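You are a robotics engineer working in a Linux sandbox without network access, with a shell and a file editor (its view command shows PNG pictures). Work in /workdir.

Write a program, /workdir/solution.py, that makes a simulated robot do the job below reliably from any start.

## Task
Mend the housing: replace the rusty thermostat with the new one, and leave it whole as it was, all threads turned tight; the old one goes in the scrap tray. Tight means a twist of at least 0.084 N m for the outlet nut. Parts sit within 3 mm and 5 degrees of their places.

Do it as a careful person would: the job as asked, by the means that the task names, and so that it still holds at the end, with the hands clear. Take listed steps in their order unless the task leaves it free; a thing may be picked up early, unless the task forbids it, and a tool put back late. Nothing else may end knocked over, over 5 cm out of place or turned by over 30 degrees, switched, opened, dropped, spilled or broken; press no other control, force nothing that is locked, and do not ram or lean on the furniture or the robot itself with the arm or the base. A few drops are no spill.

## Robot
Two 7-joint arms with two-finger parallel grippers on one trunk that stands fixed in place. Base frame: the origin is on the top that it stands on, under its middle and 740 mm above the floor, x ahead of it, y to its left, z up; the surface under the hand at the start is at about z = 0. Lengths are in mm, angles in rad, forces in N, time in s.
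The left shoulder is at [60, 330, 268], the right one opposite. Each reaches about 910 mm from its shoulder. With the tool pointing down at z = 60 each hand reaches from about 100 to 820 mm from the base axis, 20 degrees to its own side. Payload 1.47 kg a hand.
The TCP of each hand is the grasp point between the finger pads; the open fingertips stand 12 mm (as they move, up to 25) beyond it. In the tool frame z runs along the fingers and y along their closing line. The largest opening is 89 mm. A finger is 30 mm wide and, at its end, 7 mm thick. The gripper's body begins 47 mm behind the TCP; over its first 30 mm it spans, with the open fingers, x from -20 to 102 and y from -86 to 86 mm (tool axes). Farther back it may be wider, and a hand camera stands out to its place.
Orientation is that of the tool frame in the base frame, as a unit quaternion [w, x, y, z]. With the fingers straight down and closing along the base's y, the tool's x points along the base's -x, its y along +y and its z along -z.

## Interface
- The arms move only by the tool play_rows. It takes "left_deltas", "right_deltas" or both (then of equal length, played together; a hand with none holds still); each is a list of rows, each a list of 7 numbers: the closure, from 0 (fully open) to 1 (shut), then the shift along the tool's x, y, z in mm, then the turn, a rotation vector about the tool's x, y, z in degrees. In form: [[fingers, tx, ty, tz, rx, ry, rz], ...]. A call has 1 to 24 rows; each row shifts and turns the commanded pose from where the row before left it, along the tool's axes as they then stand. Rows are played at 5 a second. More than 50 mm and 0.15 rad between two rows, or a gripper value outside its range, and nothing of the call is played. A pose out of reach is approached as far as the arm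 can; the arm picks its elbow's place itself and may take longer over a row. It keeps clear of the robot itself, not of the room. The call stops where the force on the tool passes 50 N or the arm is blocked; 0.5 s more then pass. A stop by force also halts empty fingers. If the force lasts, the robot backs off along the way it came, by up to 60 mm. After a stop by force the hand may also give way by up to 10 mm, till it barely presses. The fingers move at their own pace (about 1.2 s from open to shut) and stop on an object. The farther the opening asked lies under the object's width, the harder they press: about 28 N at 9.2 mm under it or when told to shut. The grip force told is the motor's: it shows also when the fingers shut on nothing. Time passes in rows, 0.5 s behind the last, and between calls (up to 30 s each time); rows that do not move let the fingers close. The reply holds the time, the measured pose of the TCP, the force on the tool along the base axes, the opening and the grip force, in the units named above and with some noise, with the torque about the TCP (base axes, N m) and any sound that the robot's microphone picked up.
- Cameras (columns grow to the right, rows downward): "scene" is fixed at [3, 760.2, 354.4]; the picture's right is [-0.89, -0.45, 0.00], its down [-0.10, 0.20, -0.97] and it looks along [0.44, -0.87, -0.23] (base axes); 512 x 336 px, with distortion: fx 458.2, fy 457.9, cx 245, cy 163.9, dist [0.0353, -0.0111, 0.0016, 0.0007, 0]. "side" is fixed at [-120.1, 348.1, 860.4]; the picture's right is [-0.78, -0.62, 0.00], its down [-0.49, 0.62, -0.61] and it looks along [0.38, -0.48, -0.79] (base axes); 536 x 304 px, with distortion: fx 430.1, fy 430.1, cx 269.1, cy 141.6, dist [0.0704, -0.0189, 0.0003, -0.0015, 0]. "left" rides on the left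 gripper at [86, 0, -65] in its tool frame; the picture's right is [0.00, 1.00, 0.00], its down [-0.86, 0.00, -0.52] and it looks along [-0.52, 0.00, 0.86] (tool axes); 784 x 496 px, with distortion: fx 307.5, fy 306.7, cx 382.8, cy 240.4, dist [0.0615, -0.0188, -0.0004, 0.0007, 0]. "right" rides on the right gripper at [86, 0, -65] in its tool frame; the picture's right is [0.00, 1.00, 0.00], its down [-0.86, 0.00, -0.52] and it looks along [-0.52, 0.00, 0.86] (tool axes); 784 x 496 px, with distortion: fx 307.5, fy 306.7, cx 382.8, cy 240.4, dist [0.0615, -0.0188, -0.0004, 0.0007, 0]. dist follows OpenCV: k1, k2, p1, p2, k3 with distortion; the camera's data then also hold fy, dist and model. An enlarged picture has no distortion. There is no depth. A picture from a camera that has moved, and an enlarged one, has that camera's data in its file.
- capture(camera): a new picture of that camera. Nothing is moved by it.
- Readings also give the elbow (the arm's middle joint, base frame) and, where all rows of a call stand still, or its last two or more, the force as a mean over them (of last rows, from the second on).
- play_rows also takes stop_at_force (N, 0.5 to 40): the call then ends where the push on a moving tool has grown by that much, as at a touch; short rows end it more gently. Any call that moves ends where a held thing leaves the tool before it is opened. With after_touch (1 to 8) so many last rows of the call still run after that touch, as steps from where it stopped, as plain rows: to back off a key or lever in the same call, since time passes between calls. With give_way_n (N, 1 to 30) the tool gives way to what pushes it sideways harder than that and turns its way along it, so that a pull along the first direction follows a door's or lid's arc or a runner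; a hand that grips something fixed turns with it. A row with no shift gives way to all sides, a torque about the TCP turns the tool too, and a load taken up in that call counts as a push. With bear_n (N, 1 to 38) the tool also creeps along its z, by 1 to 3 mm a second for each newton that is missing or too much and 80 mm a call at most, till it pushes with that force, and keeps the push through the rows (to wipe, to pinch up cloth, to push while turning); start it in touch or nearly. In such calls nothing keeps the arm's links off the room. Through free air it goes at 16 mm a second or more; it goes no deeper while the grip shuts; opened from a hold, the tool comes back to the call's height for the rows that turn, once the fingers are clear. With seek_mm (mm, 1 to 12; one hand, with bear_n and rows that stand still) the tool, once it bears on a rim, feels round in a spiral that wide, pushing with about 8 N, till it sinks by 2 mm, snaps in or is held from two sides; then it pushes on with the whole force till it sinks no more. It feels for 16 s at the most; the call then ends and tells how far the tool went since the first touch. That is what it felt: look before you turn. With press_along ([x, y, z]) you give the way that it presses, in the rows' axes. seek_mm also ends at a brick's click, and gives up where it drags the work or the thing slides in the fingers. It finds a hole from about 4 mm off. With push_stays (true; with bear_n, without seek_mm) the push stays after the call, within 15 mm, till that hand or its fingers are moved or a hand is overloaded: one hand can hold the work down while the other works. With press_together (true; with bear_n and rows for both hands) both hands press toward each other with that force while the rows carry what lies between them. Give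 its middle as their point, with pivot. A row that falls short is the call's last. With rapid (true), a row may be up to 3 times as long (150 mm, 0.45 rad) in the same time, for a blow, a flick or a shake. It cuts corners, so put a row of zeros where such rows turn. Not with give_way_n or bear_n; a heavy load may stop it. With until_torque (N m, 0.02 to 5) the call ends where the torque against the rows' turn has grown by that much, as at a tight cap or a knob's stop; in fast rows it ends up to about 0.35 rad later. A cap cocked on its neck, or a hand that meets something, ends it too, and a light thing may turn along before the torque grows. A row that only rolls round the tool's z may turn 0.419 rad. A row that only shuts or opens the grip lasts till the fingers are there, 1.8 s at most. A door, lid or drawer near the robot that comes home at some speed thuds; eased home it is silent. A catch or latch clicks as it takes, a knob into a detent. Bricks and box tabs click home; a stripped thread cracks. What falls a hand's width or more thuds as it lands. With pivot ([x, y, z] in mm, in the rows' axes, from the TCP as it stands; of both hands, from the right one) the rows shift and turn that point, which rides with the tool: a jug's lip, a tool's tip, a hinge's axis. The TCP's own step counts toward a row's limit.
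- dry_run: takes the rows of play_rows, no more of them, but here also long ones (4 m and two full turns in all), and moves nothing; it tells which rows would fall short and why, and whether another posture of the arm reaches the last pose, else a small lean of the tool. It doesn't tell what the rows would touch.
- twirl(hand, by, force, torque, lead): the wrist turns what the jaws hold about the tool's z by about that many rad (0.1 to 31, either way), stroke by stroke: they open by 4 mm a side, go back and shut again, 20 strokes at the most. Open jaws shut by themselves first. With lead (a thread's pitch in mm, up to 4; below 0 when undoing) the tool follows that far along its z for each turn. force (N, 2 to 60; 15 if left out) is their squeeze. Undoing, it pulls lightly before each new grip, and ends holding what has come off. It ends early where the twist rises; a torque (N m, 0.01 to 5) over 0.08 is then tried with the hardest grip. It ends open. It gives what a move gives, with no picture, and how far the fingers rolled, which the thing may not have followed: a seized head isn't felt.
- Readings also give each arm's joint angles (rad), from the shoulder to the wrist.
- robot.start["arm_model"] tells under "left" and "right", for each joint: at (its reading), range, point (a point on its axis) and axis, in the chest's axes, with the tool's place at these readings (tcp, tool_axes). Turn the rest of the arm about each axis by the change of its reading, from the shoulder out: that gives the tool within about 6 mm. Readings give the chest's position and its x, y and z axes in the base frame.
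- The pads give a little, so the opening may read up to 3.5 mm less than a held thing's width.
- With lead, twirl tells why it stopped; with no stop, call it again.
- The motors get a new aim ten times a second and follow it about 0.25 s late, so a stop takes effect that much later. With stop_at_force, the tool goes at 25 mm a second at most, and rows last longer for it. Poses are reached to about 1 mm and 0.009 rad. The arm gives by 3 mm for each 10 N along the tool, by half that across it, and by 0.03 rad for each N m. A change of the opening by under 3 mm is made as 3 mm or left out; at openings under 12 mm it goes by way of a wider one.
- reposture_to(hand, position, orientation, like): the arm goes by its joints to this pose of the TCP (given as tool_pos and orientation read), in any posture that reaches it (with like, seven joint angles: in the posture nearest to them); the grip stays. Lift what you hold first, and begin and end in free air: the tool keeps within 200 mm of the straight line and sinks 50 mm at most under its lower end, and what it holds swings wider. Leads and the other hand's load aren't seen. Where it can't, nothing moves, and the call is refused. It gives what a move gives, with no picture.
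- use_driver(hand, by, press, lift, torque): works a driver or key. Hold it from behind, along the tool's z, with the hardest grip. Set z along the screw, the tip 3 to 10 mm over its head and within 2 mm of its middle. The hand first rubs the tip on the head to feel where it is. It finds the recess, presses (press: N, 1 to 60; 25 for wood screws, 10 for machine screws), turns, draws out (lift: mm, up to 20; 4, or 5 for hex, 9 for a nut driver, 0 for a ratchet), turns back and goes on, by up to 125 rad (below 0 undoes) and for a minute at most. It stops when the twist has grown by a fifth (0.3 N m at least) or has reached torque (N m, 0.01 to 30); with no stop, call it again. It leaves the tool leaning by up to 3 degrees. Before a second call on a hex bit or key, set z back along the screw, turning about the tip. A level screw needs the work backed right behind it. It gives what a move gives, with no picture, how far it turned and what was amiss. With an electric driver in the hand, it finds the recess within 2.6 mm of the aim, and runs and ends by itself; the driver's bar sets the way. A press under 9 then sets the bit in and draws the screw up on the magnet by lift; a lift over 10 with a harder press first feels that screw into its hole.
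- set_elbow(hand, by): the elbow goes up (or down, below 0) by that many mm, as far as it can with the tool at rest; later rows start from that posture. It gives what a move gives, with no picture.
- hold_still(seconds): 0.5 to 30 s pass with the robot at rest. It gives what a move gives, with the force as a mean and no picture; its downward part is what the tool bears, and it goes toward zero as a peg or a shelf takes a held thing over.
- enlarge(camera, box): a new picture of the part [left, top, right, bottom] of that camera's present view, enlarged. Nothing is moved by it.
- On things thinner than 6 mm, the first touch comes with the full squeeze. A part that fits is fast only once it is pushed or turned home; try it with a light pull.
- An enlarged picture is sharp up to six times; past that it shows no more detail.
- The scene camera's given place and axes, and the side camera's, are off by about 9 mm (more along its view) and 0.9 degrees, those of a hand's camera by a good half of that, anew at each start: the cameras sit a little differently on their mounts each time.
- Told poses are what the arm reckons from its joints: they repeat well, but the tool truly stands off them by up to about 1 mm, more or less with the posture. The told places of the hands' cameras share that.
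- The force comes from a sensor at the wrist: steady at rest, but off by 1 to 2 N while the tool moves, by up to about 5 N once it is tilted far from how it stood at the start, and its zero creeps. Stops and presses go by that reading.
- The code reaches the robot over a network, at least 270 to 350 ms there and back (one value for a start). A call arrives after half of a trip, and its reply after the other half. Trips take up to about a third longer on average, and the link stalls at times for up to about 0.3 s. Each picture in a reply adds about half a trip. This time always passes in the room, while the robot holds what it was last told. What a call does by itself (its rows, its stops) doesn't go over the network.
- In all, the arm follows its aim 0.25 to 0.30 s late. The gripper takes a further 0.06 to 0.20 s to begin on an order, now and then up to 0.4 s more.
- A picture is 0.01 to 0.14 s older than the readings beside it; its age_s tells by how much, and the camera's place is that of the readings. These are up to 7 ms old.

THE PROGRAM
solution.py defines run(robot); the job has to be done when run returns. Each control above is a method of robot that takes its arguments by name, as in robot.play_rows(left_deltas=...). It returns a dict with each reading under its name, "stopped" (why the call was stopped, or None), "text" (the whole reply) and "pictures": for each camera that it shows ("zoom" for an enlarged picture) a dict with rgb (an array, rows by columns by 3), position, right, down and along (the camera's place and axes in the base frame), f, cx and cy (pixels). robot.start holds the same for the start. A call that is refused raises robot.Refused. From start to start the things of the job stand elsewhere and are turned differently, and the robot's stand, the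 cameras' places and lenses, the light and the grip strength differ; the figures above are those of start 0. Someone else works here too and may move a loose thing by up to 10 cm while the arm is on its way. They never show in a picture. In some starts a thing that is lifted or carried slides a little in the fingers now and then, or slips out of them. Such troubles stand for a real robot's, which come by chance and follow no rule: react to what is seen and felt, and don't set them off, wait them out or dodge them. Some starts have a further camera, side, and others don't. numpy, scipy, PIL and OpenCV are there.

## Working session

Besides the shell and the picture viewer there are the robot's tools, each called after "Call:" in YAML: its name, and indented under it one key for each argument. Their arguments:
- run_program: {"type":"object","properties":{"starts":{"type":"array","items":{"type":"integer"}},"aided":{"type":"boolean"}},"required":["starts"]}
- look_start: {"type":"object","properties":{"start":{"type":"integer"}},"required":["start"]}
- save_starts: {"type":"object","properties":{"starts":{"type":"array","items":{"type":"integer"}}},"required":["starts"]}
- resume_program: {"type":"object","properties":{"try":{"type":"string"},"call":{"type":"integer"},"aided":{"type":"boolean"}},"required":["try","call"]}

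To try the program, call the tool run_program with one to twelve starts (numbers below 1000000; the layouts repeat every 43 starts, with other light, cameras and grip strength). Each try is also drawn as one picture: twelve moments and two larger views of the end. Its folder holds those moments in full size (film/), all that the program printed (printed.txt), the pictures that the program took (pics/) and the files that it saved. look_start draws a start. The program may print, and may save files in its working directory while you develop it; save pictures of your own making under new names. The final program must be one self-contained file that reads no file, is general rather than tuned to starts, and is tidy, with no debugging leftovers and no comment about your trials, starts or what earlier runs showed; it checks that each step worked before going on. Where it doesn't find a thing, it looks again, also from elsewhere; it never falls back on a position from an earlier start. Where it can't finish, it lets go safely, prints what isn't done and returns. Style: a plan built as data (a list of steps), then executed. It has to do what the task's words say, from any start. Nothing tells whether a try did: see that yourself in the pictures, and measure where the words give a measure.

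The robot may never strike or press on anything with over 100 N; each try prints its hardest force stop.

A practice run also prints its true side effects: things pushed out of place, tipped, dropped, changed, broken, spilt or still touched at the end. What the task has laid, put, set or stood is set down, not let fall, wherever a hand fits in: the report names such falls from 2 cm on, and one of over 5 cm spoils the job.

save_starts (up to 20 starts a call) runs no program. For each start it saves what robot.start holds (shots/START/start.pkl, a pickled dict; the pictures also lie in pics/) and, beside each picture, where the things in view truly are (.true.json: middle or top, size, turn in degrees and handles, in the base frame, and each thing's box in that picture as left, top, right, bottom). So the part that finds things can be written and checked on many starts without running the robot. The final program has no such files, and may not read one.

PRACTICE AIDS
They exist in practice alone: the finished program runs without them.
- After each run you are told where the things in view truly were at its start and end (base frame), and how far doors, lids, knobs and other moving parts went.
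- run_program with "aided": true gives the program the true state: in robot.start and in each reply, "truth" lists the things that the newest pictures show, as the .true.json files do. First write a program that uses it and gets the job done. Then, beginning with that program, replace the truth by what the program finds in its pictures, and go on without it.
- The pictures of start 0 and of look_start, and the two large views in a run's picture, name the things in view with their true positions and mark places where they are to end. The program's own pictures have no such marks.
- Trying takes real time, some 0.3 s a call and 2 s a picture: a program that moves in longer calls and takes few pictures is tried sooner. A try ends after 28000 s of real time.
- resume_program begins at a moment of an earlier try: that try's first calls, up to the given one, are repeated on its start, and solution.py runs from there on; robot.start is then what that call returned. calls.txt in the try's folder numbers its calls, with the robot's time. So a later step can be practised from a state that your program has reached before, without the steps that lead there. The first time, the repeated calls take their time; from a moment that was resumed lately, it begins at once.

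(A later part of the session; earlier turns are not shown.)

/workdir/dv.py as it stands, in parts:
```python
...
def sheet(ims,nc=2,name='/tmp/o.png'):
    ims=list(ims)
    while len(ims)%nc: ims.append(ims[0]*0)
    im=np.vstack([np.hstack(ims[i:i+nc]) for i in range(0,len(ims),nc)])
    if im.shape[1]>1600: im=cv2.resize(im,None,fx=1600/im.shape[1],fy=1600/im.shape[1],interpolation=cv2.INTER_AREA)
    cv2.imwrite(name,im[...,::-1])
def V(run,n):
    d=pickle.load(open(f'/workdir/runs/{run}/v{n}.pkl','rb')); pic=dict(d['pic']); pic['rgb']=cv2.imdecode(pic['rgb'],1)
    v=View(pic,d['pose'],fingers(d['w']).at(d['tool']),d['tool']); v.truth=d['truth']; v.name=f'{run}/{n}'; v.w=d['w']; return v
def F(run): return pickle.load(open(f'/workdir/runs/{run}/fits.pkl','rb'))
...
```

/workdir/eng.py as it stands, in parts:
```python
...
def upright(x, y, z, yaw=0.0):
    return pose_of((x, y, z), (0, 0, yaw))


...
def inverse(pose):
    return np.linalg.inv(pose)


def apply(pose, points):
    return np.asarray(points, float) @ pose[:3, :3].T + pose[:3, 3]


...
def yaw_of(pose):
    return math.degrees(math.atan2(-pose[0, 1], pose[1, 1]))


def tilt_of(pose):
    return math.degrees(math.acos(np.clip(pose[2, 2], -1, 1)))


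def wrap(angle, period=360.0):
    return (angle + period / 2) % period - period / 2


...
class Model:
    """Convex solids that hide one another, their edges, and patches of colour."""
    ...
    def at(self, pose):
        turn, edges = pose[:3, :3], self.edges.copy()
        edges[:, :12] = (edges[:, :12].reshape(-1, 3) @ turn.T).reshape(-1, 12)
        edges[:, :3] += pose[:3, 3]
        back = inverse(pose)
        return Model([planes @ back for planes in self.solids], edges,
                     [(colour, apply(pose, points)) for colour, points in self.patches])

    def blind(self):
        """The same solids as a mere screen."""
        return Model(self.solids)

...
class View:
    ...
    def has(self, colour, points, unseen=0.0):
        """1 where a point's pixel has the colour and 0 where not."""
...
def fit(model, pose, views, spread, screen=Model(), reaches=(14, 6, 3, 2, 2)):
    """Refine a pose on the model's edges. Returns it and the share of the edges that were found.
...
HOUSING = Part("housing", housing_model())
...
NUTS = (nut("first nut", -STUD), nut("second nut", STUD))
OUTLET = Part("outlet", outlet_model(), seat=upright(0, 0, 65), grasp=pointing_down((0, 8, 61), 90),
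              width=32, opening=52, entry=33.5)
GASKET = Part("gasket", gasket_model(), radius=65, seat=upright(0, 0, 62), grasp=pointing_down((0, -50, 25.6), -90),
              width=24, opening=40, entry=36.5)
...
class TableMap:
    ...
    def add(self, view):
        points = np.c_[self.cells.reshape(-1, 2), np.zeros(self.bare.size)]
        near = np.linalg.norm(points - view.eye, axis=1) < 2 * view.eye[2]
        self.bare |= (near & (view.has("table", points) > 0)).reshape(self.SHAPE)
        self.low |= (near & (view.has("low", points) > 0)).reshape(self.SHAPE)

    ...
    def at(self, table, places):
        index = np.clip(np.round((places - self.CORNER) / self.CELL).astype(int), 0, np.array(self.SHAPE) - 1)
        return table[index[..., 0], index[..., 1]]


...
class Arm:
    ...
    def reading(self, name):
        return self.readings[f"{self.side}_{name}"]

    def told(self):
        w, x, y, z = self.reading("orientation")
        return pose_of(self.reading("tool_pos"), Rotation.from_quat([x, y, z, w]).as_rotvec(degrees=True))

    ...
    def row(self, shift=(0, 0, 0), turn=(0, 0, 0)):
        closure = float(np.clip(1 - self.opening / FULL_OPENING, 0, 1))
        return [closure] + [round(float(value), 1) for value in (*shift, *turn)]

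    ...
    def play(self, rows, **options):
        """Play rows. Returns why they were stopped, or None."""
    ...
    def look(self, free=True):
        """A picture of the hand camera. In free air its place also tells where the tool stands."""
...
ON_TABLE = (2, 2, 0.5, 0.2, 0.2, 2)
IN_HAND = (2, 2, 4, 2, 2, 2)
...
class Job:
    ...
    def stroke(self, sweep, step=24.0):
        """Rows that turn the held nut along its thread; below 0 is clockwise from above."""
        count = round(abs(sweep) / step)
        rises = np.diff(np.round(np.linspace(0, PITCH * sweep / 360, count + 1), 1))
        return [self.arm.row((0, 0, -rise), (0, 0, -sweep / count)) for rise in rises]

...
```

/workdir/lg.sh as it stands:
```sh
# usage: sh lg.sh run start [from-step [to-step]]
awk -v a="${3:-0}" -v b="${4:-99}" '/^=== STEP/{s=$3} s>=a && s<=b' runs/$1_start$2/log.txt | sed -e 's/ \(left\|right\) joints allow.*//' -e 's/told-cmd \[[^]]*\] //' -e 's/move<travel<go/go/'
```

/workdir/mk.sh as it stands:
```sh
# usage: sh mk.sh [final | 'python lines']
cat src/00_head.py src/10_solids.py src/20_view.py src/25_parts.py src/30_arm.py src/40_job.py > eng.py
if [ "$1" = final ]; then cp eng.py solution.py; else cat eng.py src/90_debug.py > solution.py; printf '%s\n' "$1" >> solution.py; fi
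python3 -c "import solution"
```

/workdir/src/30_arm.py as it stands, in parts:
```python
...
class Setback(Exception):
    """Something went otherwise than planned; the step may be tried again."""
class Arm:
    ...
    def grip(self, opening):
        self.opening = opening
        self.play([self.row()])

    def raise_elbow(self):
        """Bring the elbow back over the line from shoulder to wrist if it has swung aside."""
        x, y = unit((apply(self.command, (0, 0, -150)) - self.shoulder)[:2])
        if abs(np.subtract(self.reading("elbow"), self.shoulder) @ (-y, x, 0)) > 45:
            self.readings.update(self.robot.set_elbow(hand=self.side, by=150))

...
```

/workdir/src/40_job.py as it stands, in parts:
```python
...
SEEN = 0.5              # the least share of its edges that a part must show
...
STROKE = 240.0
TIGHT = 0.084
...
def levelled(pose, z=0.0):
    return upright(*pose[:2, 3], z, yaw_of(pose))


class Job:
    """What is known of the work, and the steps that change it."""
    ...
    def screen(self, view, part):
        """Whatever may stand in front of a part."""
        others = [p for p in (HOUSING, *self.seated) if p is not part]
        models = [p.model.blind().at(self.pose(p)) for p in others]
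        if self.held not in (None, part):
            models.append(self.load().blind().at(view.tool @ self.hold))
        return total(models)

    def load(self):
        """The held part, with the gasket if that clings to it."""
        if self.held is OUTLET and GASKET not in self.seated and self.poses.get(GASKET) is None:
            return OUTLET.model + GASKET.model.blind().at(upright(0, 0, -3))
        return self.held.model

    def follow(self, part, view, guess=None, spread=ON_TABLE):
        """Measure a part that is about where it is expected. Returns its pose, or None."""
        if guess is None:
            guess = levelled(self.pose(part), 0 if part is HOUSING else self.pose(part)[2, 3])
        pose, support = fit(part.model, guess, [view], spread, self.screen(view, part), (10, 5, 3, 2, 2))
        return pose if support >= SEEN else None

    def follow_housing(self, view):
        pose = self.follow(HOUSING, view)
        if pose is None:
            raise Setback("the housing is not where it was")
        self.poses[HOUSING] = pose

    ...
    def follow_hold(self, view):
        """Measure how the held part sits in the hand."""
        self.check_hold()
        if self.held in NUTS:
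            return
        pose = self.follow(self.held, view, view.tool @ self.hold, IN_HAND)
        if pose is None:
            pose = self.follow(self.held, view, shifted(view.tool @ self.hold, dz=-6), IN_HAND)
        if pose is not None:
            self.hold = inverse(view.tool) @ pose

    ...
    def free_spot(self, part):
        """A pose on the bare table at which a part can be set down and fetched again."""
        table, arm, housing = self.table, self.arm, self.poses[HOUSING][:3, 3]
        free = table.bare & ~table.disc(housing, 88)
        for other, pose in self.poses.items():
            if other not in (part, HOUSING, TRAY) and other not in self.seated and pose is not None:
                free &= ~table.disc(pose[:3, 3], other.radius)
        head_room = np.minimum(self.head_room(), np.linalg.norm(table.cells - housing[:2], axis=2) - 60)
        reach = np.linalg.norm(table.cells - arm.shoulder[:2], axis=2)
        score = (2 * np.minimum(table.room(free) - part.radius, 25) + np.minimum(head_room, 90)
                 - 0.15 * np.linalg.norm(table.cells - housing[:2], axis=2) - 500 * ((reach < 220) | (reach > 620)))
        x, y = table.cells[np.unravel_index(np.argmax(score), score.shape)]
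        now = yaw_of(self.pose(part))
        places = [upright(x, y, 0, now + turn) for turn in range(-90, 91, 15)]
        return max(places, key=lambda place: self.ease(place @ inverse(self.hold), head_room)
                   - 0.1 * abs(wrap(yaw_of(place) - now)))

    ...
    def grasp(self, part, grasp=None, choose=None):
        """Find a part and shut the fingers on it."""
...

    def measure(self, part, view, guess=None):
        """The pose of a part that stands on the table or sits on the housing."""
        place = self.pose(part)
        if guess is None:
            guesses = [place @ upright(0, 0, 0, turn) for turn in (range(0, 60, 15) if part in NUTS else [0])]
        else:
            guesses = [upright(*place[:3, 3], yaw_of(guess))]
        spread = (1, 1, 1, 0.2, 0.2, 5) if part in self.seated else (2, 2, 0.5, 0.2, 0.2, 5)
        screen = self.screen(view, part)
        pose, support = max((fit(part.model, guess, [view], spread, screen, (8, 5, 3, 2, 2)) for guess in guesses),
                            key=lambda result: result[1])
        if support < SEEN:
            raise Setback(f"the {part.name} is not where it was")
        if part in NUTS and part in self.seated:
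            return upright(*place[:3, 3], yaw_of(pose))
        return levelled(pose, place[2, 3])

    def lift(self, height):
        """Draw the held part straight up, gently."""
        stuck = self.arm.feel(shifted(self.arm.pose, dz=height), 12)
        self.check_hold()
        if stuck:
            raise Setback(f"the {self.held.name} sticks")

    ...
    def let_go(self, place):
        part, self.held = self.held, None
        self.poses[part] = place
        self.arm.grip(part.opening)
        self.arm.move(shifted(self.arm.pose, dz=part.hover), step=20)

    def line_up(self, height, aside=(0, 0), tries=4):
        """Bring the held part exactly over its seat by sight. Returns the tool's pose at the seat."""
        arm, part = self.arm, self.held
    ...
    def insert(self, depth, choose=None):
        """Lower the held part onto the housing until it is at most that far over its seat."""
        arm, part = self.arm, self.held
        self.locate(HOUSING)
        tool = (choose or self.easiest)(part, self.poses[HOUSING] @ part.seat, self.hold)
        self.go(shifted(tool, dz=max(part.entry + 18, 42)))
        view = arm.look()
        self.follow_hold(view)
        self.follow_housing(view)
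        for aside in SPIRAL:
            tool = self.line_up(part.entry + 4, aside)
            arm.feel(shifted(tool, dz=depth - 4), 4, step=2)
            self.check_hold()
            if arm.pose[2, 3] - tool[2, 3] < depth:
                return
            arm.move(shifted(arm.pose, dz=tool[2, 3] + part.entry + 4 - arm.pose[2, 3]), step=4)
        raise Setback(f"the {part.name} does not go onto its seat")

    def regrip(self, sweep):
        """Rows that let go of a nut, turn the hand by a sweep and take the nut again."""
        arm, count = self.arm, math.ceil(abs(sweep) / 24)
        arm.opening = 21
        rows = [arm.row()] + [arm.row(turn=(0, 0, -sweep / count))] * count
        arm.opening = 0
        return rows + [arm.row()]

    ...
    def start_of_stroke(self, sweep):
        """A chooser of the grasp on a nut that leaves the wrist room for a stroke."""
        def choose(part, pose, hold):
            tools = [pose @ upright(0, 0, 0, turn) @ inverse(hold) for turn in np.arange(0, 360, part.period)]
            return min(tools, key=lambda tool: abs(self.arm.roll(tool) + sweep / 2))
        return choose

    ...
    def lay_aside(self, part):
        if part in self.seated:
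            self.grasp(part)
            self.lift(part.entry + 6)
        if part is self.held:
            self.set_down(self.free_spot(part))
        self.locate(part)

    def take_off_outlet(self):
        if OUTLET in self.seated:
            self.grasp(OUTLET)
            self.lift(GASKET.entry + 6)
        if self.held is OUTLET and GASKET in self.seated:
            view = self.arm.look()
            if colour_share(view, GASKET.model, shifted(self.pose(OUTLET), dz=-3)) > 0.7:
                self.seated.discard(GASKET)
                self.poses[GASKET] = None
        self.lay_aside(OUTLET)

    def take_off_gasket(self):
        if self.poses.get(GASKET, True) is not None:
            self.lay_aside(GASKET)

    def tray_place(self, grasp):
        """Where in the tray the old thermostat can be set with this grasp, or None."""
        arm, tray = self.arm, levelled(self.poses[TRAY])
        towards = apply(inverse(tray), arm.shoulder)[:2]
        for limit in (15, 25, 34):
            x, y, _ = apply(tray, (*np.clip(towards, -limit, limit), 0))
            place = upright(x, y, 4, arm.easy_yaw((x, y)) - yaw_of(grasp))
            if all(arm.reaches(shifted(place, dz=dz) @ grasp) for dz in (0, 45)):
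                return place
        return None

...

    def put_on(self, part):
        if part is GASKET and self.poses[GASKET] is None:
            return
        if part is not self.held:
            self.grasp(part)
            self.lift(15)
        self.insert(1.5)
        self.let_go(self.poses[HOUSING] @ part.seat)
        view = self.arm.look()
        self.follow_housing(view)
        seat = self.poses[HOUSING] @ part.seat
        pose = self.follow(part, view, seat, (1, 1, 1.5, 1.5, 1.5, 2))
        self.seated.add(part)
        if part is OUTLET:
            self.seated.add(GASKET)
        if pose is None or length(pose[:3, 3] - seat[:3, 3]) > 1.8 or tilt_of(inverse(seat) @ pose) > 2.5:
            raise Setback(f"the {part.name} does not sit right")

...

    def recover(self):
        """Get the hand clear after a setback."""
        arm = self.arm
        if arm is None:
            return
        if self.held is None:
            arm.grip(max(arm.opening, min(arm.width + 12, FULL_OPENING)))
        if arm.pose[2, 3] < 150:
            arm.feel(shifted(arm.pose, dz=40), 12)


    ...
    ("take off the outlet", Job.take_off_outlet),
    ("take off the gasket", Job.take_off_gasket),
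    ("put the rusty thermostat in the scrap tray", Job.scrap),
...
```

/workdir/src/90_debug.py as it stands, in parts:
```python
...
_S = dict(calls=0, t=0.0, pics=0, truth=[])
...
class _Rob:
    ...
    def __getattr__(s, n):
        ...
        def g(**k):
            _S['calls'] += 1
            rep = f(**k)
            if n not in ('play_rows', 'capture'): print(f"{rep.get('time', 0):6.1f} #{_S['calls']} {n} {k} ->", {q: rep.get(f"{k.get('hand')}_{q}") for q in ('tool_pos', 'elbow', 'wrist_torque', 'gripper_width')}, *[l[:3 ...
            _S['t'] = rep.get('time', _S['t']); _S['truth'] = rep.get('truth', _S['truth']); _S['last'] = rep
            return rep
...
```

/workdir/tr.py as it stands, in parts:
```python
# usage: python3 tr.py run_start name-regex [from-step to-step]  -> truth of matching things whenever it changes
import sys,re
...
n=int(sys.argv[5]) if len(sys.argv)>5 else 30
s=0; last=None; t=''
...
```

Call:
run_program:
  starts: [0,7,10,5]
  aided: true

```text
start 0: the program ran to its end; ended at 292 s after 103 calls; force stops 0; side effects: stat outlet is still touched; picture: runs/015_start0/film.png
truly, at the start (base frame, mm): new thermostat middle [312.0, 175.0, 21.0], turned -51.0 degrees; outlet gasket middle [218.0, 50.0, 64.0], turned -90.0 degrees; water outlet middle [246.0, 50.0, 102.0], turned -90.0 degrees; outlet nut middle [230.0, 99.0, 90.0], turned -90.0 degrees; outlet nut middle [230.0, 1.0, 90.0], turned -90.0 degrees; scrap tray top [260.0, -270.0, 4.0], turned -90.0 degrees; thermostat leaflet middle [511.0, 109.0, 133.0], turned -94.0 degrees; thermostat housing middle [226.0, 50.0, 49.0], turned -90.0 degrees; spares board middle [240.0, 340.0, 17.0], turned -90.0 degrees; scrap tray middle [260.0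, -270.0, 15.0], turned -90.0 degrees
truly, at the end (base frame, mm): new thermostat middle [312.0, 175.0, 21.0], turned -51.0 degrees; outlet gasket middle [219.0, 49.0, 63.0], turned -90.0 degrees; water outlet middle [247.0, 48.0, 102.0], turned -90.0 degrees; outlet nut middle [249.0, -100.0, 5.0], turned 120.0 degrees; outlet nut middle [325.0, -70.0, 5.0], turned 164.0 degrees; scrap tray top [260.0, -270.0, 4.0], turned -90.0 degrees; thermostat housing middle [227.0, 48.0, 49.0], turned -90.0 degrees; thermostat leaflet middle [511.0, 109.0, 133.0], turned -94.0 degrees; spares board middle [240.0, 340.0, 17.0], turned -90.0 degrees; scrap tray middle [260.0, -270.0, 15.0], turned -90.0 degrees
STOPPED HERE 103
END 292.1 103 pics 25 cpu 16.206326098

start 7: the program ran to its end; ended at 299 s after 103 calls; force stops 0; side effects: stat outlet is still touched; picture: runs/015_start7/film.png
truly, at the start (base frame, mm): new thermostat middle [231.0, 227.0, 21.0], turned -70.0 degrees; outlet gasket middle [550.0, 18.0, 64.0], turned 0.0 degrees; water outlet middle [550.0, 46.0, 102.0], turned 0.0 degrees; outlet nut middle [501.0, 30.0, 90.0], turned 0.0 degrees; outlet nut middle [599.0, 30.0, 90.0], turned 0.0 degrees; scrap tray top [870.0, 60.0, 4.0], turned 0.0 degrees; thermostat leaflet middle [660.0, 253.0, 133.0], turned 1.0 degrees; thermostat housing middle [550.0, 26.0, 49.0], turned 0.0 degrees; spares board middle [260.0, 40.0, 17.0], turned 0.0 degrees
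truly, at the end (base frame, mm): new thermostat middle [231.0, 227.0, 21.0], turned -70.0 degrees; outlet gasket middle [550.0, 19.0, 63.0], turned 0.0 degrees; water outlet middle [550.0, 46.0, 101.0], turned 0.0 degrees; outlet nut middle [431.0, -60.0, 5.0], turned -121.0 degrees; outlet nut middle [400.0, 20.0, 5.0], turned 179.0 degrees; scrap tray top [870.0, 60.0, 4.0], turned 0.0 degrees; thermostat housing middle [550.0, 26.0, 49.0], turned 0.0 degrees; thermostat leaflet middle [660.0, 253.0, 133.0], turned 1.0 degrees; spares board middle [260.0, 40.0, 17.0], turned 0.0 degrees; scrap tray middle [870.0, 60.0, 15.0], turned 0.0 degrees
STOPPED HERE 103
END 298.9 103 pics 26 cpu 16.595180265

start 10: the program ran to its end; ended at 278 s after 95 calls; force stops 0; side effects: stat outlet is still touched; picture: runs/015_start10/film.png
truly, at the start (base frame, mm): new thermostat middle [348.0, 63.0, 21.0], turned -158.0 degrees; outlet gasket middle [500.0, 18.0, 64.0], turned 0.0 degrees; water outlet middle [500.0, 46.0, 102.0], turned 0.0 degrees; outlet nut middle [451.0, 30.0, 90.0], turned 0.0 degrees; outlet nut middle [549.0, 30.0, 90.0], turned 0.0 degrees; scrap tray top [820.0, 60.0, 4.0], turned 0.0 degrees; thermostat leaflet middle [502.0, 293.0, 133.0], turned -10.0 degrees; thermostat housing middle [500.0, 26.0, 49.0], turned 0.0 degrees; spares board middle [210.0, 40.0, 17.0], turned 0.0 degrees
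truly, at the end (base frame, mm): new thermostat middle [348.0, 63.0, 21.0], turned -158.0 degrees; outlet gasket middle [500.0, 19.0, 63.0], turned 0.0 degrees; water outlet middle [500.0, 46.0, 101.0], turned 0.0 degrees; outlet nut middle [481.0, -120.0, 5.0], turned -121.0 degrees; outlet nut middle [556.0, -109.0, 5.0], turned 147.0 degrees; scrap tray top [820.0, 60.0, 4.0], turned 0.0 degrees; thermostat housing middle [500.0, 26.0, 49.0], turned 0.0 degrees; thermostat leaflet middle [502.0, 293.0, 133.0], turned -10.0 degrees; spares board middle [210.0, 40.0, 17.0], turned 0.0 degrees; scrap tray middle [820.0, 60.0, 15.0], turned 0.0 degrees
STOPPED HERE 95
END 278.2 95 pics 21 cpu 17.083366888

start 5: the program ran to its end; ended at 293 s after 100 calls; force stops 0; side effects: stat outlet is still touched; picture: runs/015_start5/film.png
truly, at the start (base frame, mm): new thermostat middle [197.0, 202.0, 21.0], turned -133.0 degrees; outlet gasket middle [218.0, 50.0, 64.0], turned -90.0 degrees; water outlet middle [246.0, 50.0, 102.0], turned -90.0 degrees; outlet nut middle [230.0, 99.0, 90.0], turned -90.0 degrees; outlet nut middle [230.0, 1.0, 90.0], turned -90.0 degrees; scrap tray top [260.0, -270.0, 4.0], turned -90.0 degrees; thermostat leaflet middle [516.0, -18.0, 133.0], turned -83.0 degrees; scrap tray middle [260.0, -270.0, 15.0], turned -90.0 degrees; thermostat housing middle [226.0, 50.0, 49.0], turned -90.0 degrees; spares board middle [240.0, 340.0, 17.0], turned -90.0 degrees
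truly, at the end (base frame, mm): new thermostat middle [197.0, 202.0, 21.0], turned -133.0 degrees; outlet gasket middle [219.0, 49.0, 64.0], turned -90.0 degrees; water outlet middle [246.0, 49.0, 102.0], turned -90.0 degrees; outlet nut middle [250.0, -99.0, 5.0], turned 60.0 degrees; outlet nut middle [335.0, -59.0, 5.0], turned 164.0 degrees; scrap tray top [260.0, -270.0, 4.0], turned -90.0 degrees; thermostat housing middle [226.0, 49.0, 49.0], turned -90.0 degrees; thermostat leaflet middle [516.0, -18.0, 133.0], turned -83.0 degrees; spares board middle [240.0, 340.0, 17.0], turned -90.0 degrees; scrap tray middle [260.0, -270.0, 15.0], turned -90.0 degrees
STOPPED HERE 100
END 292.8 100 pics 24 cpu 17.095246204
```

```bash
cd /workdir; grep XX runs/015_start*/log.txt; for s in 7 10; do sh lg.sh 014 $s 10 10 | grep -v "fit \|look err" | sed -n '6,9p' | cut -c1-120; done
```

```text
runs/015_start0/log.txt:XX round 0 gap 46.0 after 19.7 F [-0.5, -0.2, -2.6]
runs/015_start0/log.txt:XX round 1 gap 46.0 after 7.8 F [-0.3, -0.1, -2.9]
runs/015_start0/log.txt:XX round 2 gap 53.0 after 0.0 F [-0.4, -0.1, -2.5]
runs/015_start10/log.txt:XX round 0 gap 45.0 after 11.6 F [0.4, -0.1, -2.1]
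runs/015_start10/log.txt:XX round 1 gap 52.0 after 0.0 F [0.3, -0.1, -2.0]
runs/015_start10/log.txt:XX round 2 gap 53.0 after 0.0 F [0.2, 0.1, -1.9]
runs/015_start5/log.txt:XX round 0 gap 48.0 after 20.5 F [-0.3, -0.3, -2.3]
runs/015_start5/log.txt:XX round 1 gap 53.0 after 0.0 F [-0.2, -0.2, -2.3]
runs/015_start5/log.txt:XX round 2 gap 53.0 after 4.0 F [0.0, 0.1, -2.3]
runs/015_start7/log.txt:XX round 0 gap 45.0 after 11.8 F [-0.4, -0.1, -1.8]
runs/015_start7/log.txt:XX round 1 gap 53.0 after 15.6 F [-0.5, 0.1, -2.1]
runs/015_start7/log.txt:XX round 2 gap 53.0 after 3.9 F [-1.2, 0.1, -1.7]
 387.6 #164 r grip<grasp<put_on            [587.6 -145.1 64.1 y179.8 t0.0] F [-1.0, -0.6, 0.3] Tz -0.06 w 32.0 q7 30 el 
 389.3 #165 r feel<lift<put_on             [587.5 -145.0 79.1 y179.8 t0.0] F [-0.7, 0.2, -1.7] Tz 0.0 w 32.0 q7 30 el [2
 391.6 #166 r go<locate<insert<put_on [549.6 30.0 205.0 y179.8 t0.0] F [-0.5, -0.2, -1.6] Tz 0.0 w 32.0 q7 45 el [235, -
 395.6 #168 r go<insert<put_on [550.3 37.6 177.6 y89.9 t0.4] F [-0.7, 0.1, -1.5] Tz -0.01 w 32.0 q7 131 el [229, -230, 4
 361.9 #156 r grip<grasp<put_on            [622.4 -94.8 64.1 y179.9 t0.0] F [0.2, -0.2, 0.1] Tz 0.0 w 32.0 q7 30 el [275
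 363.5 #157 r feel<lift<put_on             [622.4 -94.9 79.1 y179.9 t0.0] F [0.2, 0.2, -2.1] Tz -0.03 w 32.0 q7 30 el [2
 365.7 #158 r go<locate<insert<put_on [499.0 29.4 205.0 y179.9 t0.0] F [0.5, -0.2, -1.9] Tz -0.03 w 32.0 q7 45 el [193, 
 370.2 #160 r go<insert<put_on [499.0 36.5 177.4 y89.0 t0.1] F [0.3, 0.0, -1.1] Tz -0.02 w 32.0 q7 133 el [191, -241, 51
```

```bash
cd /workdir && for s in 0 5 7 10; do python3 tr.py 015_start$s 'gasket' 5 5 30 | cut -c1-110; done; python3 - <<'EOF'
import cv2,numpy as np,re,glob
from dv import *
ims=[]
for s in (0,5,7,10):
    L=open(f'runs/015_start{s}/log.txt').read().split('\n'); i=[k for k,l in enumerate(L) if l.startswith('XX')][0]
    n=int(re.search(r'#(\d+)',L[i-1]).group(1)); v=V(f'015_start{s}',n); ims.append(cv2.resize((255*(v.rgb[40:340,150:620]/255.)**.7).astype(np.uint8),None,fx=1.6,fy=1.6))
sheet(ims)
EOF
```

```text
=== STEP 5 take off the outlet after call 69 t 220.9 cpu 15
224.2 move<travel<go<locate<gr #71 <outlet gasket [219, 48, 64] -90 0>
242.2 feel<<module> #79 <outlet gasket [219, 48, 79] -90 0>
242.2 feel<<module> #87 <outlet gasket [219, 48, 77] -90 3>
242.2 feel<<module> #89 <outlet gasket [219, 49, 71] -90 10>
270.0 feel<<module> #93 <outlet gasket [219, 48, 78] -90 0>
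270.0 feel<<module> #97 <outlet gasket [220, 48, 70] -90 9>
285.8 feel<<module> #101 <outlet gasket [219, 49, 63] -90 0>
=== STEP 5 take off the outlet after call 68 t 224.9 cpu 16
227.6 move<travel<go<locate<gr #70 <outlet gasket [218, 49, 64] -90 0>
245.3 feel<<module> #78 <outlet gasket [218, 49, 79] -90 0>
245.3 feel<<module> #86 <outlet gasket [218, 49, 77] -90 2>
245.3 feel<<module> #88 <outlet gasket [219, 49, 69] -90 12>
274.1 feel<<module> #92 <outlet gasket [219, 50, 64] -91 0>
282.4 feel<<module> #96 <outlet gasket [219, 49, 79] -91 0>
282.4 feel<<module> #98 <outlet gasket [219, 49, 64] -90 0>
=== STEP 5 take off the outlet after call 68 t 226.3 cpu 15
228.7 move<travel<go<locate<gr #70 <outlet gasket [550, 18, 64] 0 0>
245.1 feel<<module> #77 <outlet gasket [550, 18, 79] 0 0>
245.1 feel<<module> #81 <outlet gasket [550, 18, 78] 0 0>
245.1 feel<<module> #83 <outlet gasket [549, 19, 72] 0 8>
264.9 feel<<module> #87 <outlet gasket [550, 19, 79] 0 0>
264.9 feel<<module> #89 <outlet gasket [550, 18, 79] 0 0>
264.9 feel<<module> #91 <outlet gasket [550, 19, 79] 0 0>
264.9 feel<<module> #93 <outlet gasket [550, 18, 79] 0 0>
264.9 feel<<module> #95 <outlet gasket [550, 19, 64] 0 0>
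288.5 feel<<module> #99 <outlet gasket [550, 19, 79] 0 0>
288.5 feel<<module> #101 <outlet gasket [550, 19, 64] 0 0>
=== STEP 5 take off the outlet after call 70 t 227.0 cpu 16
230.1 move<travel<go<locate<gr #72 <outlet gasket [501, 18, 64] 0 0>
244.3 feel<<module> #79 <outlet gasket [500, 18, 78] 0 0>
244.3 feel<<module> #83 <outlet gasket [500, 18, 77] 0 1>
244.3 feel<<module> #85 <outlet gasket [500, 18, 71] 0 8>
264.1 feel<<module> #89 <outlet gasket [500, 19, 64] 0 0>
```

View /tmp/o.png

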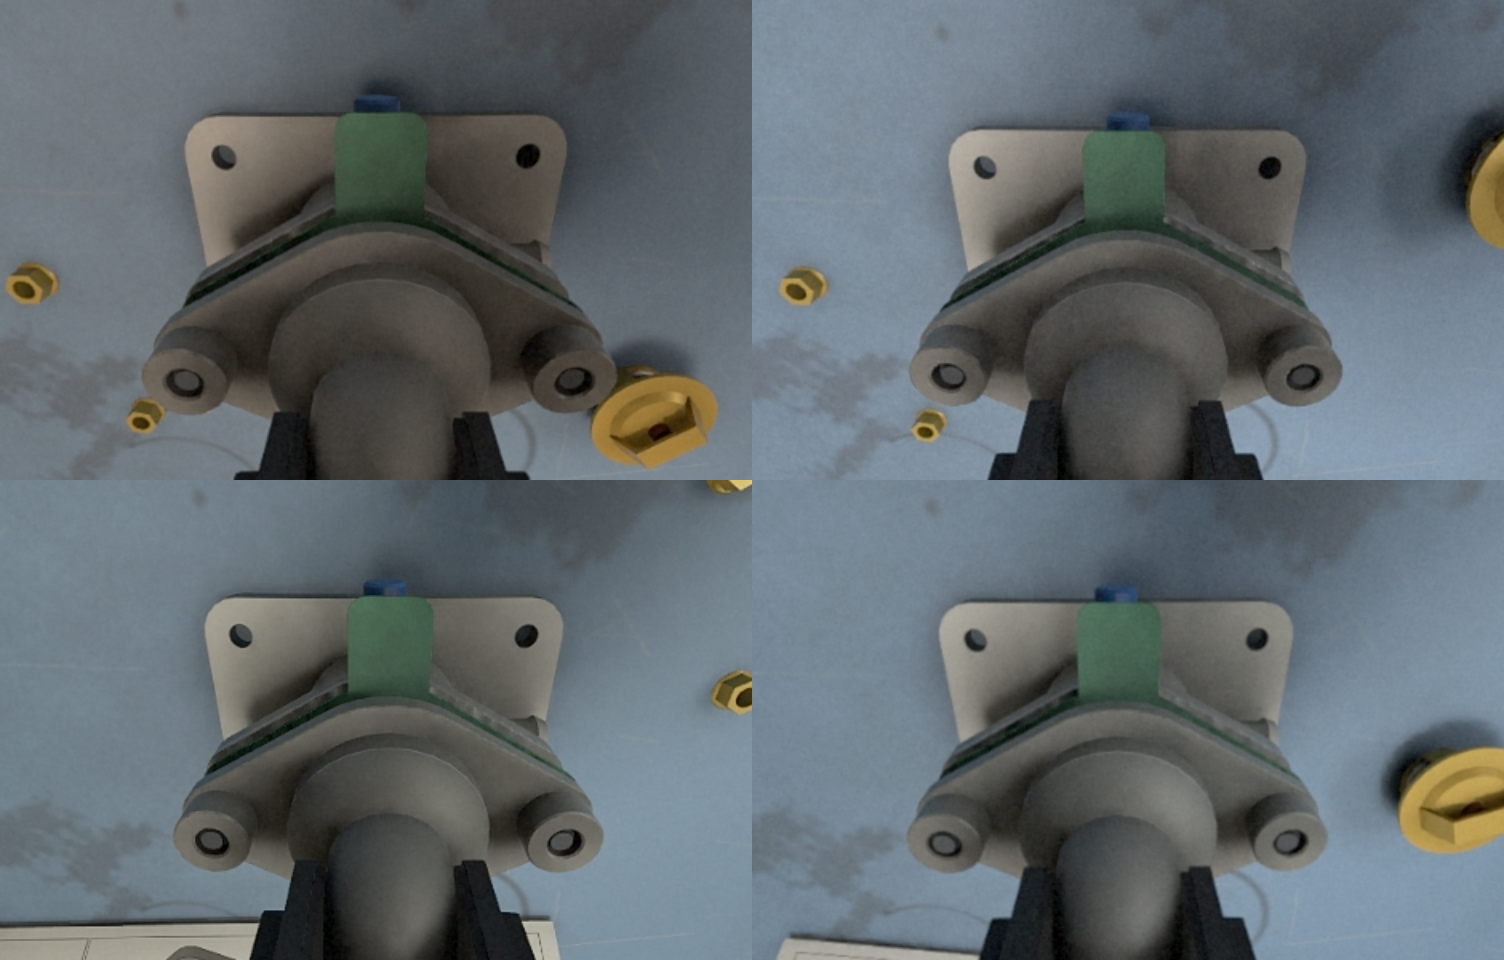

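```bash
cd /workdir && cat > x2.py <<'EOF'
_RESUME=('/workdir/runs/014_start0/state11.pkl',11)
def _EXPERIMENT(job):
    arm=job.arm; arm.readings.update(arm.robot.start); arm.command=arm.told(); arm.opening=0; y0=yaw_of(arm.command)
    for k in range(22):
        arm.play(job.stroke(-3,1)+[arm.row()]*2)
        T=[arm.reading('wrist_torque')[2]]
        for _ in range(2): T.append(arm.robot.hold_still(seconds=0.5)['left_wrist_torque'][2])
        arm.look(False); tr=_S['truth']
        print('XX',round(wrap(yaw_of(arm.told())-y0),1),T,arm.width,arm.reading('grip_force'),[(t['yaw'],t['centre']) for t in tr if ('nut' in t['name'] and t['centre'][2]>50) or 'housing' in t['name']])
EOF
sh mk.sh "$(cat x2.py)"
```

```text
(no output)
```

Call:
resume_program:
  try: "014_start0"
  call: 207
  aided: true

```text
start 0: the program ran to its end; ended at 617 s after 88 calls; force stops 0; side effects: stat nut is still touched; picture: runs/016_start0/film.png
truly, at the start (base frame, mm): new thermostat middle [312.0, 175.0, 21.0], turned -51.0 degrees; outlet gasket middle [218.0, 50.0, 64.0], turned -90.0 degrees; water outlet middle [246.0, 50.0, 102.0], turned -90.0 degrees; outlet nut middle [230.0, 99.0, 90.0], turned -90.0 degrees; outlet nut middle [230.0, 1.0, 90.0], turned -90.0 degrees; scrap tray top [260.0, -270.0, 4.0], turned -90.0 degrees; thermostat leaflet middle [511.0, 109.0, 133.0], turned -94.0 degrees; thermostat housing middle [226.0, 50.0, 49.0], turned -90.0 degrees; spares board middle [240.0, 340.0, 17.0], turned -90.0 degrees; scrap tray middle [260.0, -270.0, 15.0], turned -90.0 degrees
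truly, at the end (base frame, mm): new thermostat middle [228.0, 50.0, 56.0], turned -92.0 degrees; outlet gasket middle [217.0, 50.0, 64.0], turned -92.0 degrees; water outlet middle [244.0, 49.0, 102.0], turned -92.0 degrees; outlet nut middle [230.0, 99.0, 90.0], turned -60.0 degrees; outlet nut middle [225.0, -101.0, 5.0], turned 105.0 degrees; rusty thermostat middle [245.0, -255.0, 25.0], turned -72.0 degrees; scrap tray top [260.0, -270.0, 4.0], turned -90.0 degrees; thermostat housing middle [225.0, 50.0, 49.0], turned -92.0 degrees; spares board middle [240.0, 340.0, 17.0], turned -90.0 degrees; thermostat leaflet middle [511.0, 109.0, 133.0], turned -94.0 degrees; scrap tray middle [260.0, -270.0, 15.0], turned -90.0 degrees
END 616.5 247 pics 22 cpu 3.340688515
```

```bash
cd /workdir; grep -h "XX\|sound\|crack\|click" runs/016*/log.txt | cut -c1-160
```

```text
XX -3.2 [0.04, 0.03, 0.03] 12.7 27.9 [(-33.0, [230.0, 99.0, 90.0]), (-90.0, [226.0, 50.0, 49.0])]
XX -5.9 [0.05, 0.04, 0.03] 12.7 28.0 [(-35.0, [230.0, 99.0, 90.0]), (-90.0, [226.0, 50.0, 49.0])]
XX -9.2 [0.05, 0.04, 0.04] 13.3 27.9 [(-38.0, [230.0, 99.0, 90.0]), (-90.0, [226.0, 50.0, 49.0])]
XX -12.1 [0.07, 0.05, 0.05] 13.3 27.8 [(-41.0, [230.0, 99.0, 90.0]), (-90.0, [226.0, 50.0, 49.0])]
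XX -15.0 [0.08, 0.07, 0.05] 13.3 27.7 [(-44.0, [230.0, 99.0, 90.0]), (-90.0, [226.0, 50.0, 49.0])]
XX -18.1 [0.1, 0.09, 0.06] 13.3 27.9 [(-46.0, [230.0, 99.0, 90.0]), (-90.0, [226.0, 50.0, 49.0])]
XX -20.8 [0.1, 0.1, 0.08] 13.3 27.7 [(-48.0, [230.0, 99.0, 90.0]), (-90.0, [226.0, 50.0, 49.0])]
XX -23.8 [0.15, 0.07, 0.13] 13.3 27.9 [(-51.0, [230.0, 99.0, 90.0]), (-90.0, [226.0, 50.0, 49.0])]
XX -26.7 [0.23, 0.11, 0.12] 13.3 27.9 [(-53.0, [230.0, 99.0, 90.0]), (-90.0, [226.0, 51.0, 49.0])]
XX -29.7 [0.18, 0.13, 0.16] 13.7 28.3 [(-55.0, [230.0, 99.0, 90.0]), (-91.0, [226.0, 50.0, 49.0])]
XX -32.9 [0.12, 0.14, 0.13] 13.7 27.9 [(-57.0, [231.0, 99.0, 90.0]), (-92.0, [225.0, 50.0, 49.0])]
XX -35.7 [0.14, 0.13, 0.16] 14.0 27.6 [(-58.0, [231.0, 99.0, 90.0]), (-92.0, [225.0, 50.0, 49.0])]
XX -39.0 [0.15, 0.12, 0.11] 14.0 27.5 [(-59.0, [230.0, 99.0, 90.0]), (-92.0, [225.0, 50.0, 49.0])]
XX -41.9 [0.14, 0.09, 0.06] 14.4 28.1 [(-59.0, [230.0, 99.0, 90.0]), (-92.0, [225.0, 50.0, 49.0])]
XX -44.7 [0.09, 0.1, 0.08] 14.4 27.5 [(-60.0, [230.0, 99.0, 90.0]), (-92.0, [225.0, 50.0, 49.0])]
XX -48.2 [0.15, 0.18, 0.13] 14.8 27.9 [(-60.0, [230.0, 99.0, 90.0]), (-92.0, [225.0, 50.0, 49.0])]
XX -50.9 [0.11, 0.1, 0.06] 14.8 27.7 [(-60.0, [230.0, 99.0, 90.0]), (-92.0, [225.0, 50.0, 49.0])]
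XX -53.9 [0.1, 0.13, 0.06] 14.8 28.3 [(-60.0, [230.0, 99.0, 90.0]), (-92.0, [225.0, 50.0, 49.0])]
XX -56.9 [0.15, 0.11, 0.03] 14.8 27.5 [(-60.0, [230.0, 99.0, 90.0]), (-92.0, [225.0, 50.0, 49.0])]
XX -60.0 [0.07, 0.02, 0.03] 14.8 28.0 [(-60.0, [230.0, 99.0, 90.0]), (-92.0, [225.0, 50.0, 49.0])]
XX -63.2 [0.05, -0.01, -0.01] 14.8 27.9 [(-60.0, [230.0, 99.0, 90.0]), (-92.0, [225.0, 50.0, 49.0])]
XX -66.0 [-0.01, -0.02, 0.03] 14.8 27.7 [(-60.0, [230.0, 99.0, 90.0]), (-92.0, [225.0, 50.0, 49.0])]
```

```bash
cd /workdir && cat > t10.py <<'EOF'
from dv import *
import glob,re
for s in (0,5,7,10):
    run=f'015_start{s}'; Fs=F(run); H=[x for x in Fs if x[1]=='housing'][-1]; n0=H[0]; H=H[2]
    last=None
    for n in sorted(int(re.search(r'v(\d+)',p).group(1)) for p in glob.glob(f'runs/{run}/v*.pkl')):
        if n<=n0: continue
        v=V(run,n); g=[t for t in v.truth if 'gasket' in t['name']][0]
        if (g['centre'][2],g['tilt'])==last: continue
        last=(g['centre'][2],g['tilt'])
        O,so=fit(OUTLET.model,v.tool@inverse(OUTLET.grasp),[v],IN_HAND,Model(),(10,5,3,2,2))
        H2,sh=fit(HOUSING.model,H,[v],ON_TABLE,OUTLET.model.blind().at(O)+GASKET.model.blind().at(H@GASKET.seat),(10,5,3,2,2))
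        scr=OUTLET.model.blind().at(O); seat=H2@GASKET.seat
        p,sp=fit(GASKET.model,seat,[v],(1,1,.3,.3,.3,1),scr,(5,3,2,2))
        q,sq=fit(GASKET.model,seat,[v],(1,1,3,4,4,1),scr,(10,5,3,2,2))
        print(s,n,last,f'housing {sh:.2f} tight {sp:.2f} free {sq:.2f} z {q[2,3]:.1f} tilt {tilt_of(q):.1f}')
EOF
python3 t10.py
```

```text
0 79 (79.0, 0) housing 0.88 tight 0.45 free 0.84 z 76.4 tilt 1.3
0 87 (77.0, 3) housing 0.89 tight 0.45 free 0.68 z 68.8 tilt 7.0
0 89 (71.0, 10) housing 0.89 tight 0.56 free 0.60 z 64.8 tilt 6.5
0 93 (78.0, 0) housing 0.87 tight 0.47 free 0.74 z 73.9 tilt 2.5
0 97 (70.0, 9) housing 0.89 tight 0.55 free 0.81 z 70.7 tilt 8.8
0 101 (63.0, 0) housing 0.84 tight 0.67 free 0.72 z 62.5 tilt 2.1
5 78 (79.0, 0) housing 0.87 tight 0.48 free 0.81 z 76.3 tilt 0.7
5 86 (77.0, 2) housing 0.86 tight 0.48 free 0.72 z 70.5 tilt 5.4
5 88 (69.0, 12) housing 0.86 tight 0.57 free 0.72 z 63.2 tilt 5.9
5 92 (64.0, 0) housing 0.80 tight 0.75 free 0.75 z 62.0 tilt 1.8
5 96 (79.0, 0) housing 0.87 tight 0.46 free 0.46 z 69.7 tilt 11.4
5 98 (64.0, 0) housing 0.84 tight 0.73 free 0.74 z 61.8 tilt 1.1
7 77 (79.0, 0) housing 0.86 tight 0.41 free 0.90 z 76.6 tilt 1.3
7 81 (78.0, 0) housing 0.89 tight 0.42 free 0.83 z 75.4 tilt 1.4
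7 83 (72.0, 8) housing 0.88 tight 0.48 free 0.78 z 71.0 tilt 7.1
7 87 (79.0, 0) housing 0.86 tight 0.45 free 0.74 z 71.5 tilt 6.5
7 95 (64.0, 0) housing 0.77 tight 0.65 free 0.78 z 62.0 tilt 2.9
7 99 (79.0, 0) housing 0.87 tight 0.45 free 0.88 z 75.8 tilt 0.6
7 101 (64.0, 0) housing 0.80 tight 0.75 free 0.79 z 61.9 tilt 2.7
10 79 (78.0, 0) housing 0.86 tight 0.39 free 0.69 z 74.5 tilt 1.8
10 83 (77.0, 1) housing 0.85 tight 0.46 free 0.66 z 71.3 tilt 4.5
10 85 (71.0, 8) housing 0.87 tight 0.50 free 0.49 z 66.1 tilt 3.7
10 89 (64.0, 0) housing 0.79 tight 0.67 free 0.80 z 63.0 tilt 4.0
```

```bash
cd /workdir && python3 - <<'EOF'
s=open('t10.py').read()
i=s.index("        scr=OUTLET")
s=s[:i]+'''        seat=H2@GASKET.seat
        out=[]
        for inset in (2,4):
            pts=np.array([(sx*x,-(41.2-0.561*x-inset*1.15),3) for sx in (-1,1) for x in np.arange(22,46,3)])
            out.append(v.has('green',apply(seat,pts)).mean())
        print(s,n,last,np.round(out,2))
'''
open('t11.py','w').write(s)
EOF
python3 t11.py
```

```text
0 79 (79.0, 0) [0.   0.25]
0 87 (77.0, 3) [0.31 0.25]
0 89 (71.0, 10) [0.81 0.  ]
0 93 (78.0, 0) [0.   0.06]
0 97 (70.0, 9) [1. 0.]
0 101 (63.0, 0) [1. 0.]
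5 78 (79.0, 0) [0.19 0.12]
5 86 (77.0, 2) [0.44 0.5 ]
5 88 (69.0, 12) [0.88 0.31]
5 92 (64.0, 0) [1.   0.31]
5 96 (79.0, 0) [0. 0.]
5 98 (64.0, 0) [1.   0.44]
7 77 (79.0, 0) [0.  0.5]
7 81 (78.0, 0) [0.  0.5]
7 83 (72.0, 8) [0.81 0.31]
7 87 (79.0, 0) [0.   0.56]
7 95 (64.0, 0) [1.   0.81]
7 99 (79.0, 0) [0. 0.]
7 101 (64.0, 0) [1.   0.62]
10 79 (78.0, 0) [0.12 0.  ]
10 83 (77.0, 1) [0.25 0.06]
10 85 (71.0, 8) [1. 0.]
10 89 (64.0, 0) [1.  0.5]
```

```bash
cd /workdir && python3 - <<'EOF'
p='src/40_job.py'; s=open(p).read()
def cut(a,b,new):
    global s
    i=s.index(a); j=s.index(b,i); s=s[:i]+new+s[j:]
cut("    def load(self):","    def follow(self, part","")
s=s.replace("self.load().blind()","self.held.model.blind()")
s=s.replace('''        if self.held in NUTS:
            return
''','')
s=s.replace(" and other not in self.seated and pose is not None:"," and other not in self.seated:")
cut("    def take_off_outlet(self):","    def tray_place(",'''    def take_off_outlet(self):
        """The gasket tends to cling to the outlet: it is given time to peel off while the studs still guide it."""
        if OUTLET in self.seated:
            self.grasp(OUTLET)
            for rise in (12, 14):
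                self.lift(rise)
                for _ in range(20):
                    if self.gasket_lies(self.arm.look(False)):
                        break
                    self.arm.wait(2.5)
            self.lift(14)
            self.gasket_lies(self.arm.look(False))
        self.lay_aside(OUTLET)

    def gasket_lies(self, view):
        self.follow_housing(view)
        seat = self.pose(GASKET)
        _, support = fit(GASKET.model, seat, [view], (1, 1, 0.3, 0.3, 0.3, 1), self.screen(view, GASKET), (5, 3, 2, 2))
        return support > 0.62

''')
cut("    def put_on(self, part):","    def recover(self):",'''    def put_on(self, part, depth=1.5):
        """Fetch a part and set it on the housing, at most depth over its seat."""
        if part is not self.held:
            self.grasp(part)
            self.lift(15)
        self.insert(depth, self.start_of_stroke(-STROKE) if part in NUTS else None)
        self.let_go(self.poses[HOUSING] @ part.seat)
        self.seated.add(part)
        view = self.arm.look()
        self.follow_housing(view)
        self.measure(part, view)

    def screw_on(self, part):
        arm = self.arm
        if part not in self.seated:
            self.put_on(part, 10.5)
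        self.grasp(part, choose=self.start_of_stroke(-STROKE))
        self.held = None
        self.seated.add(part)
        home = yaw_of(arm.pose)
        for count in range(16):
            back = 60 * round(((home - yaw_of(arm.pose) + 30) % 360 - 30) / 60)
            if back:
                arm.play(self.regrip(back))
            if arm.play(self.stroke(-STROKE, 24 if count < 8 else 10), until_torque=0.1) and self.tighten():
                break
        else:
            raise Setback(f"the {part.name} does not get tight")
        self.back_off(part)

    def tighten(self):
        """Turn the held nut on by small steps until it is tight. Returns whether it is."""
        arm, twists = self.arm, []
        for _ in range(16):
            arm.play(self.stroke(-3, 1) + [arm.row()] * 2)
            twists.append(arm.twist())
            twist = min(twists[-2:])
            if len(twists) > 1 and (twist > 1.5 * TIGHT or arm.width > 14.1):
                break
        print("twists", np.round(twists, 3))
        return max(map(min, zip(twists, twists[1:]))) > 1.15 * TIGHT

''')
s=s.replace('''        part, self.held = self.held, None
        self.poses[part] = place
        self.arm.grip(part.opening)
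''','''        part, self.held = self.held, None
        self.poses[part] = place
        self.back_off(part)

    def back_off(self, part):
        self.arm.grip(part.opening)
''')
cut("    def measure(self, part, view, guess=None):","    def lift(self",'''    def measure(self, part, view, guess=None):
        """The pose of a part that stands on the table or sits on the housing; a nut may be anywhere on its stud."""
        place, on_stud = self.pose(part), part in NUTS and part in self.seated
        start = upright(*place[:3, 3], yaw_of(place if guess is None else guess))
        guesses = [start @ upright(0, 0, z, turn) for z in ((0, 4, 8) if on_stud else [0])
                   for turn in ((0, 20, 40) if part in NUTS else [0])]
        spread = (2, 2, 0.5, 0.2, 0.2, 5)
        if part in self.seated:
            spread = (0.3, 0.3, 2, 0.2, 0.2, 8) if on_stud else (1, 1, 1, 0.2, 0.2, 5)
        screen = self.screen(view, part)
        pose, support = max((fit(part.model, guess, [view], spread, screen, (8, 5, 3, 2, 2)) for guess in guesses),
                            key=lambda result: result[1])
        if support < SEEN:
            raise Setback(f"the {part.name} is not where it was")
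        if on_stud:
            return upright(*place[:2, 3], max(place[2, 3], pose[2, 3]), yaw_of(pose))
        return levelled(pose, place[2, 3])

''')
s=s.replace('''    ("take off the gasket", Job.take_off_gasket),''','''    ("take off the gasket", Job.lay_aside, GASKET),''')
open(p,'w').write(s)
p='src/30_arm.py'; s=open(p).read()
s=s.replace('''    def raise_elbow(self):''','''    def wait(self, seconds):
        self.readings.update(self.robot.hold_still(seconds=seconds))

    def twist(self):
        """The torque about the vertical that the tool meets, as the mean of a few readings."""
        readings = [self.reading("wrist_torque")[2]]
        for _ in range(2):
            self.wait(0.5)
            readings.append(self.reading("wrist_torque")[2])
        return float(np.mean(readings))

    def raise_elbow(self):''')
open(p,'w').write(s)
p='src/90_debug.py'; s=open(p).read()
s=s.replace("if n not in ('play_rows', 'capture'):","if n not in ('play_rows', 'capture', 'hold_still'):")
open(p,'w').write(s)
EOF
sed -i 's/for aside in SPIRAL:/for aside in SPIRAL[:5]:/' src/40_job.py; sh mk.sh ''
```

```text
(no output)
```

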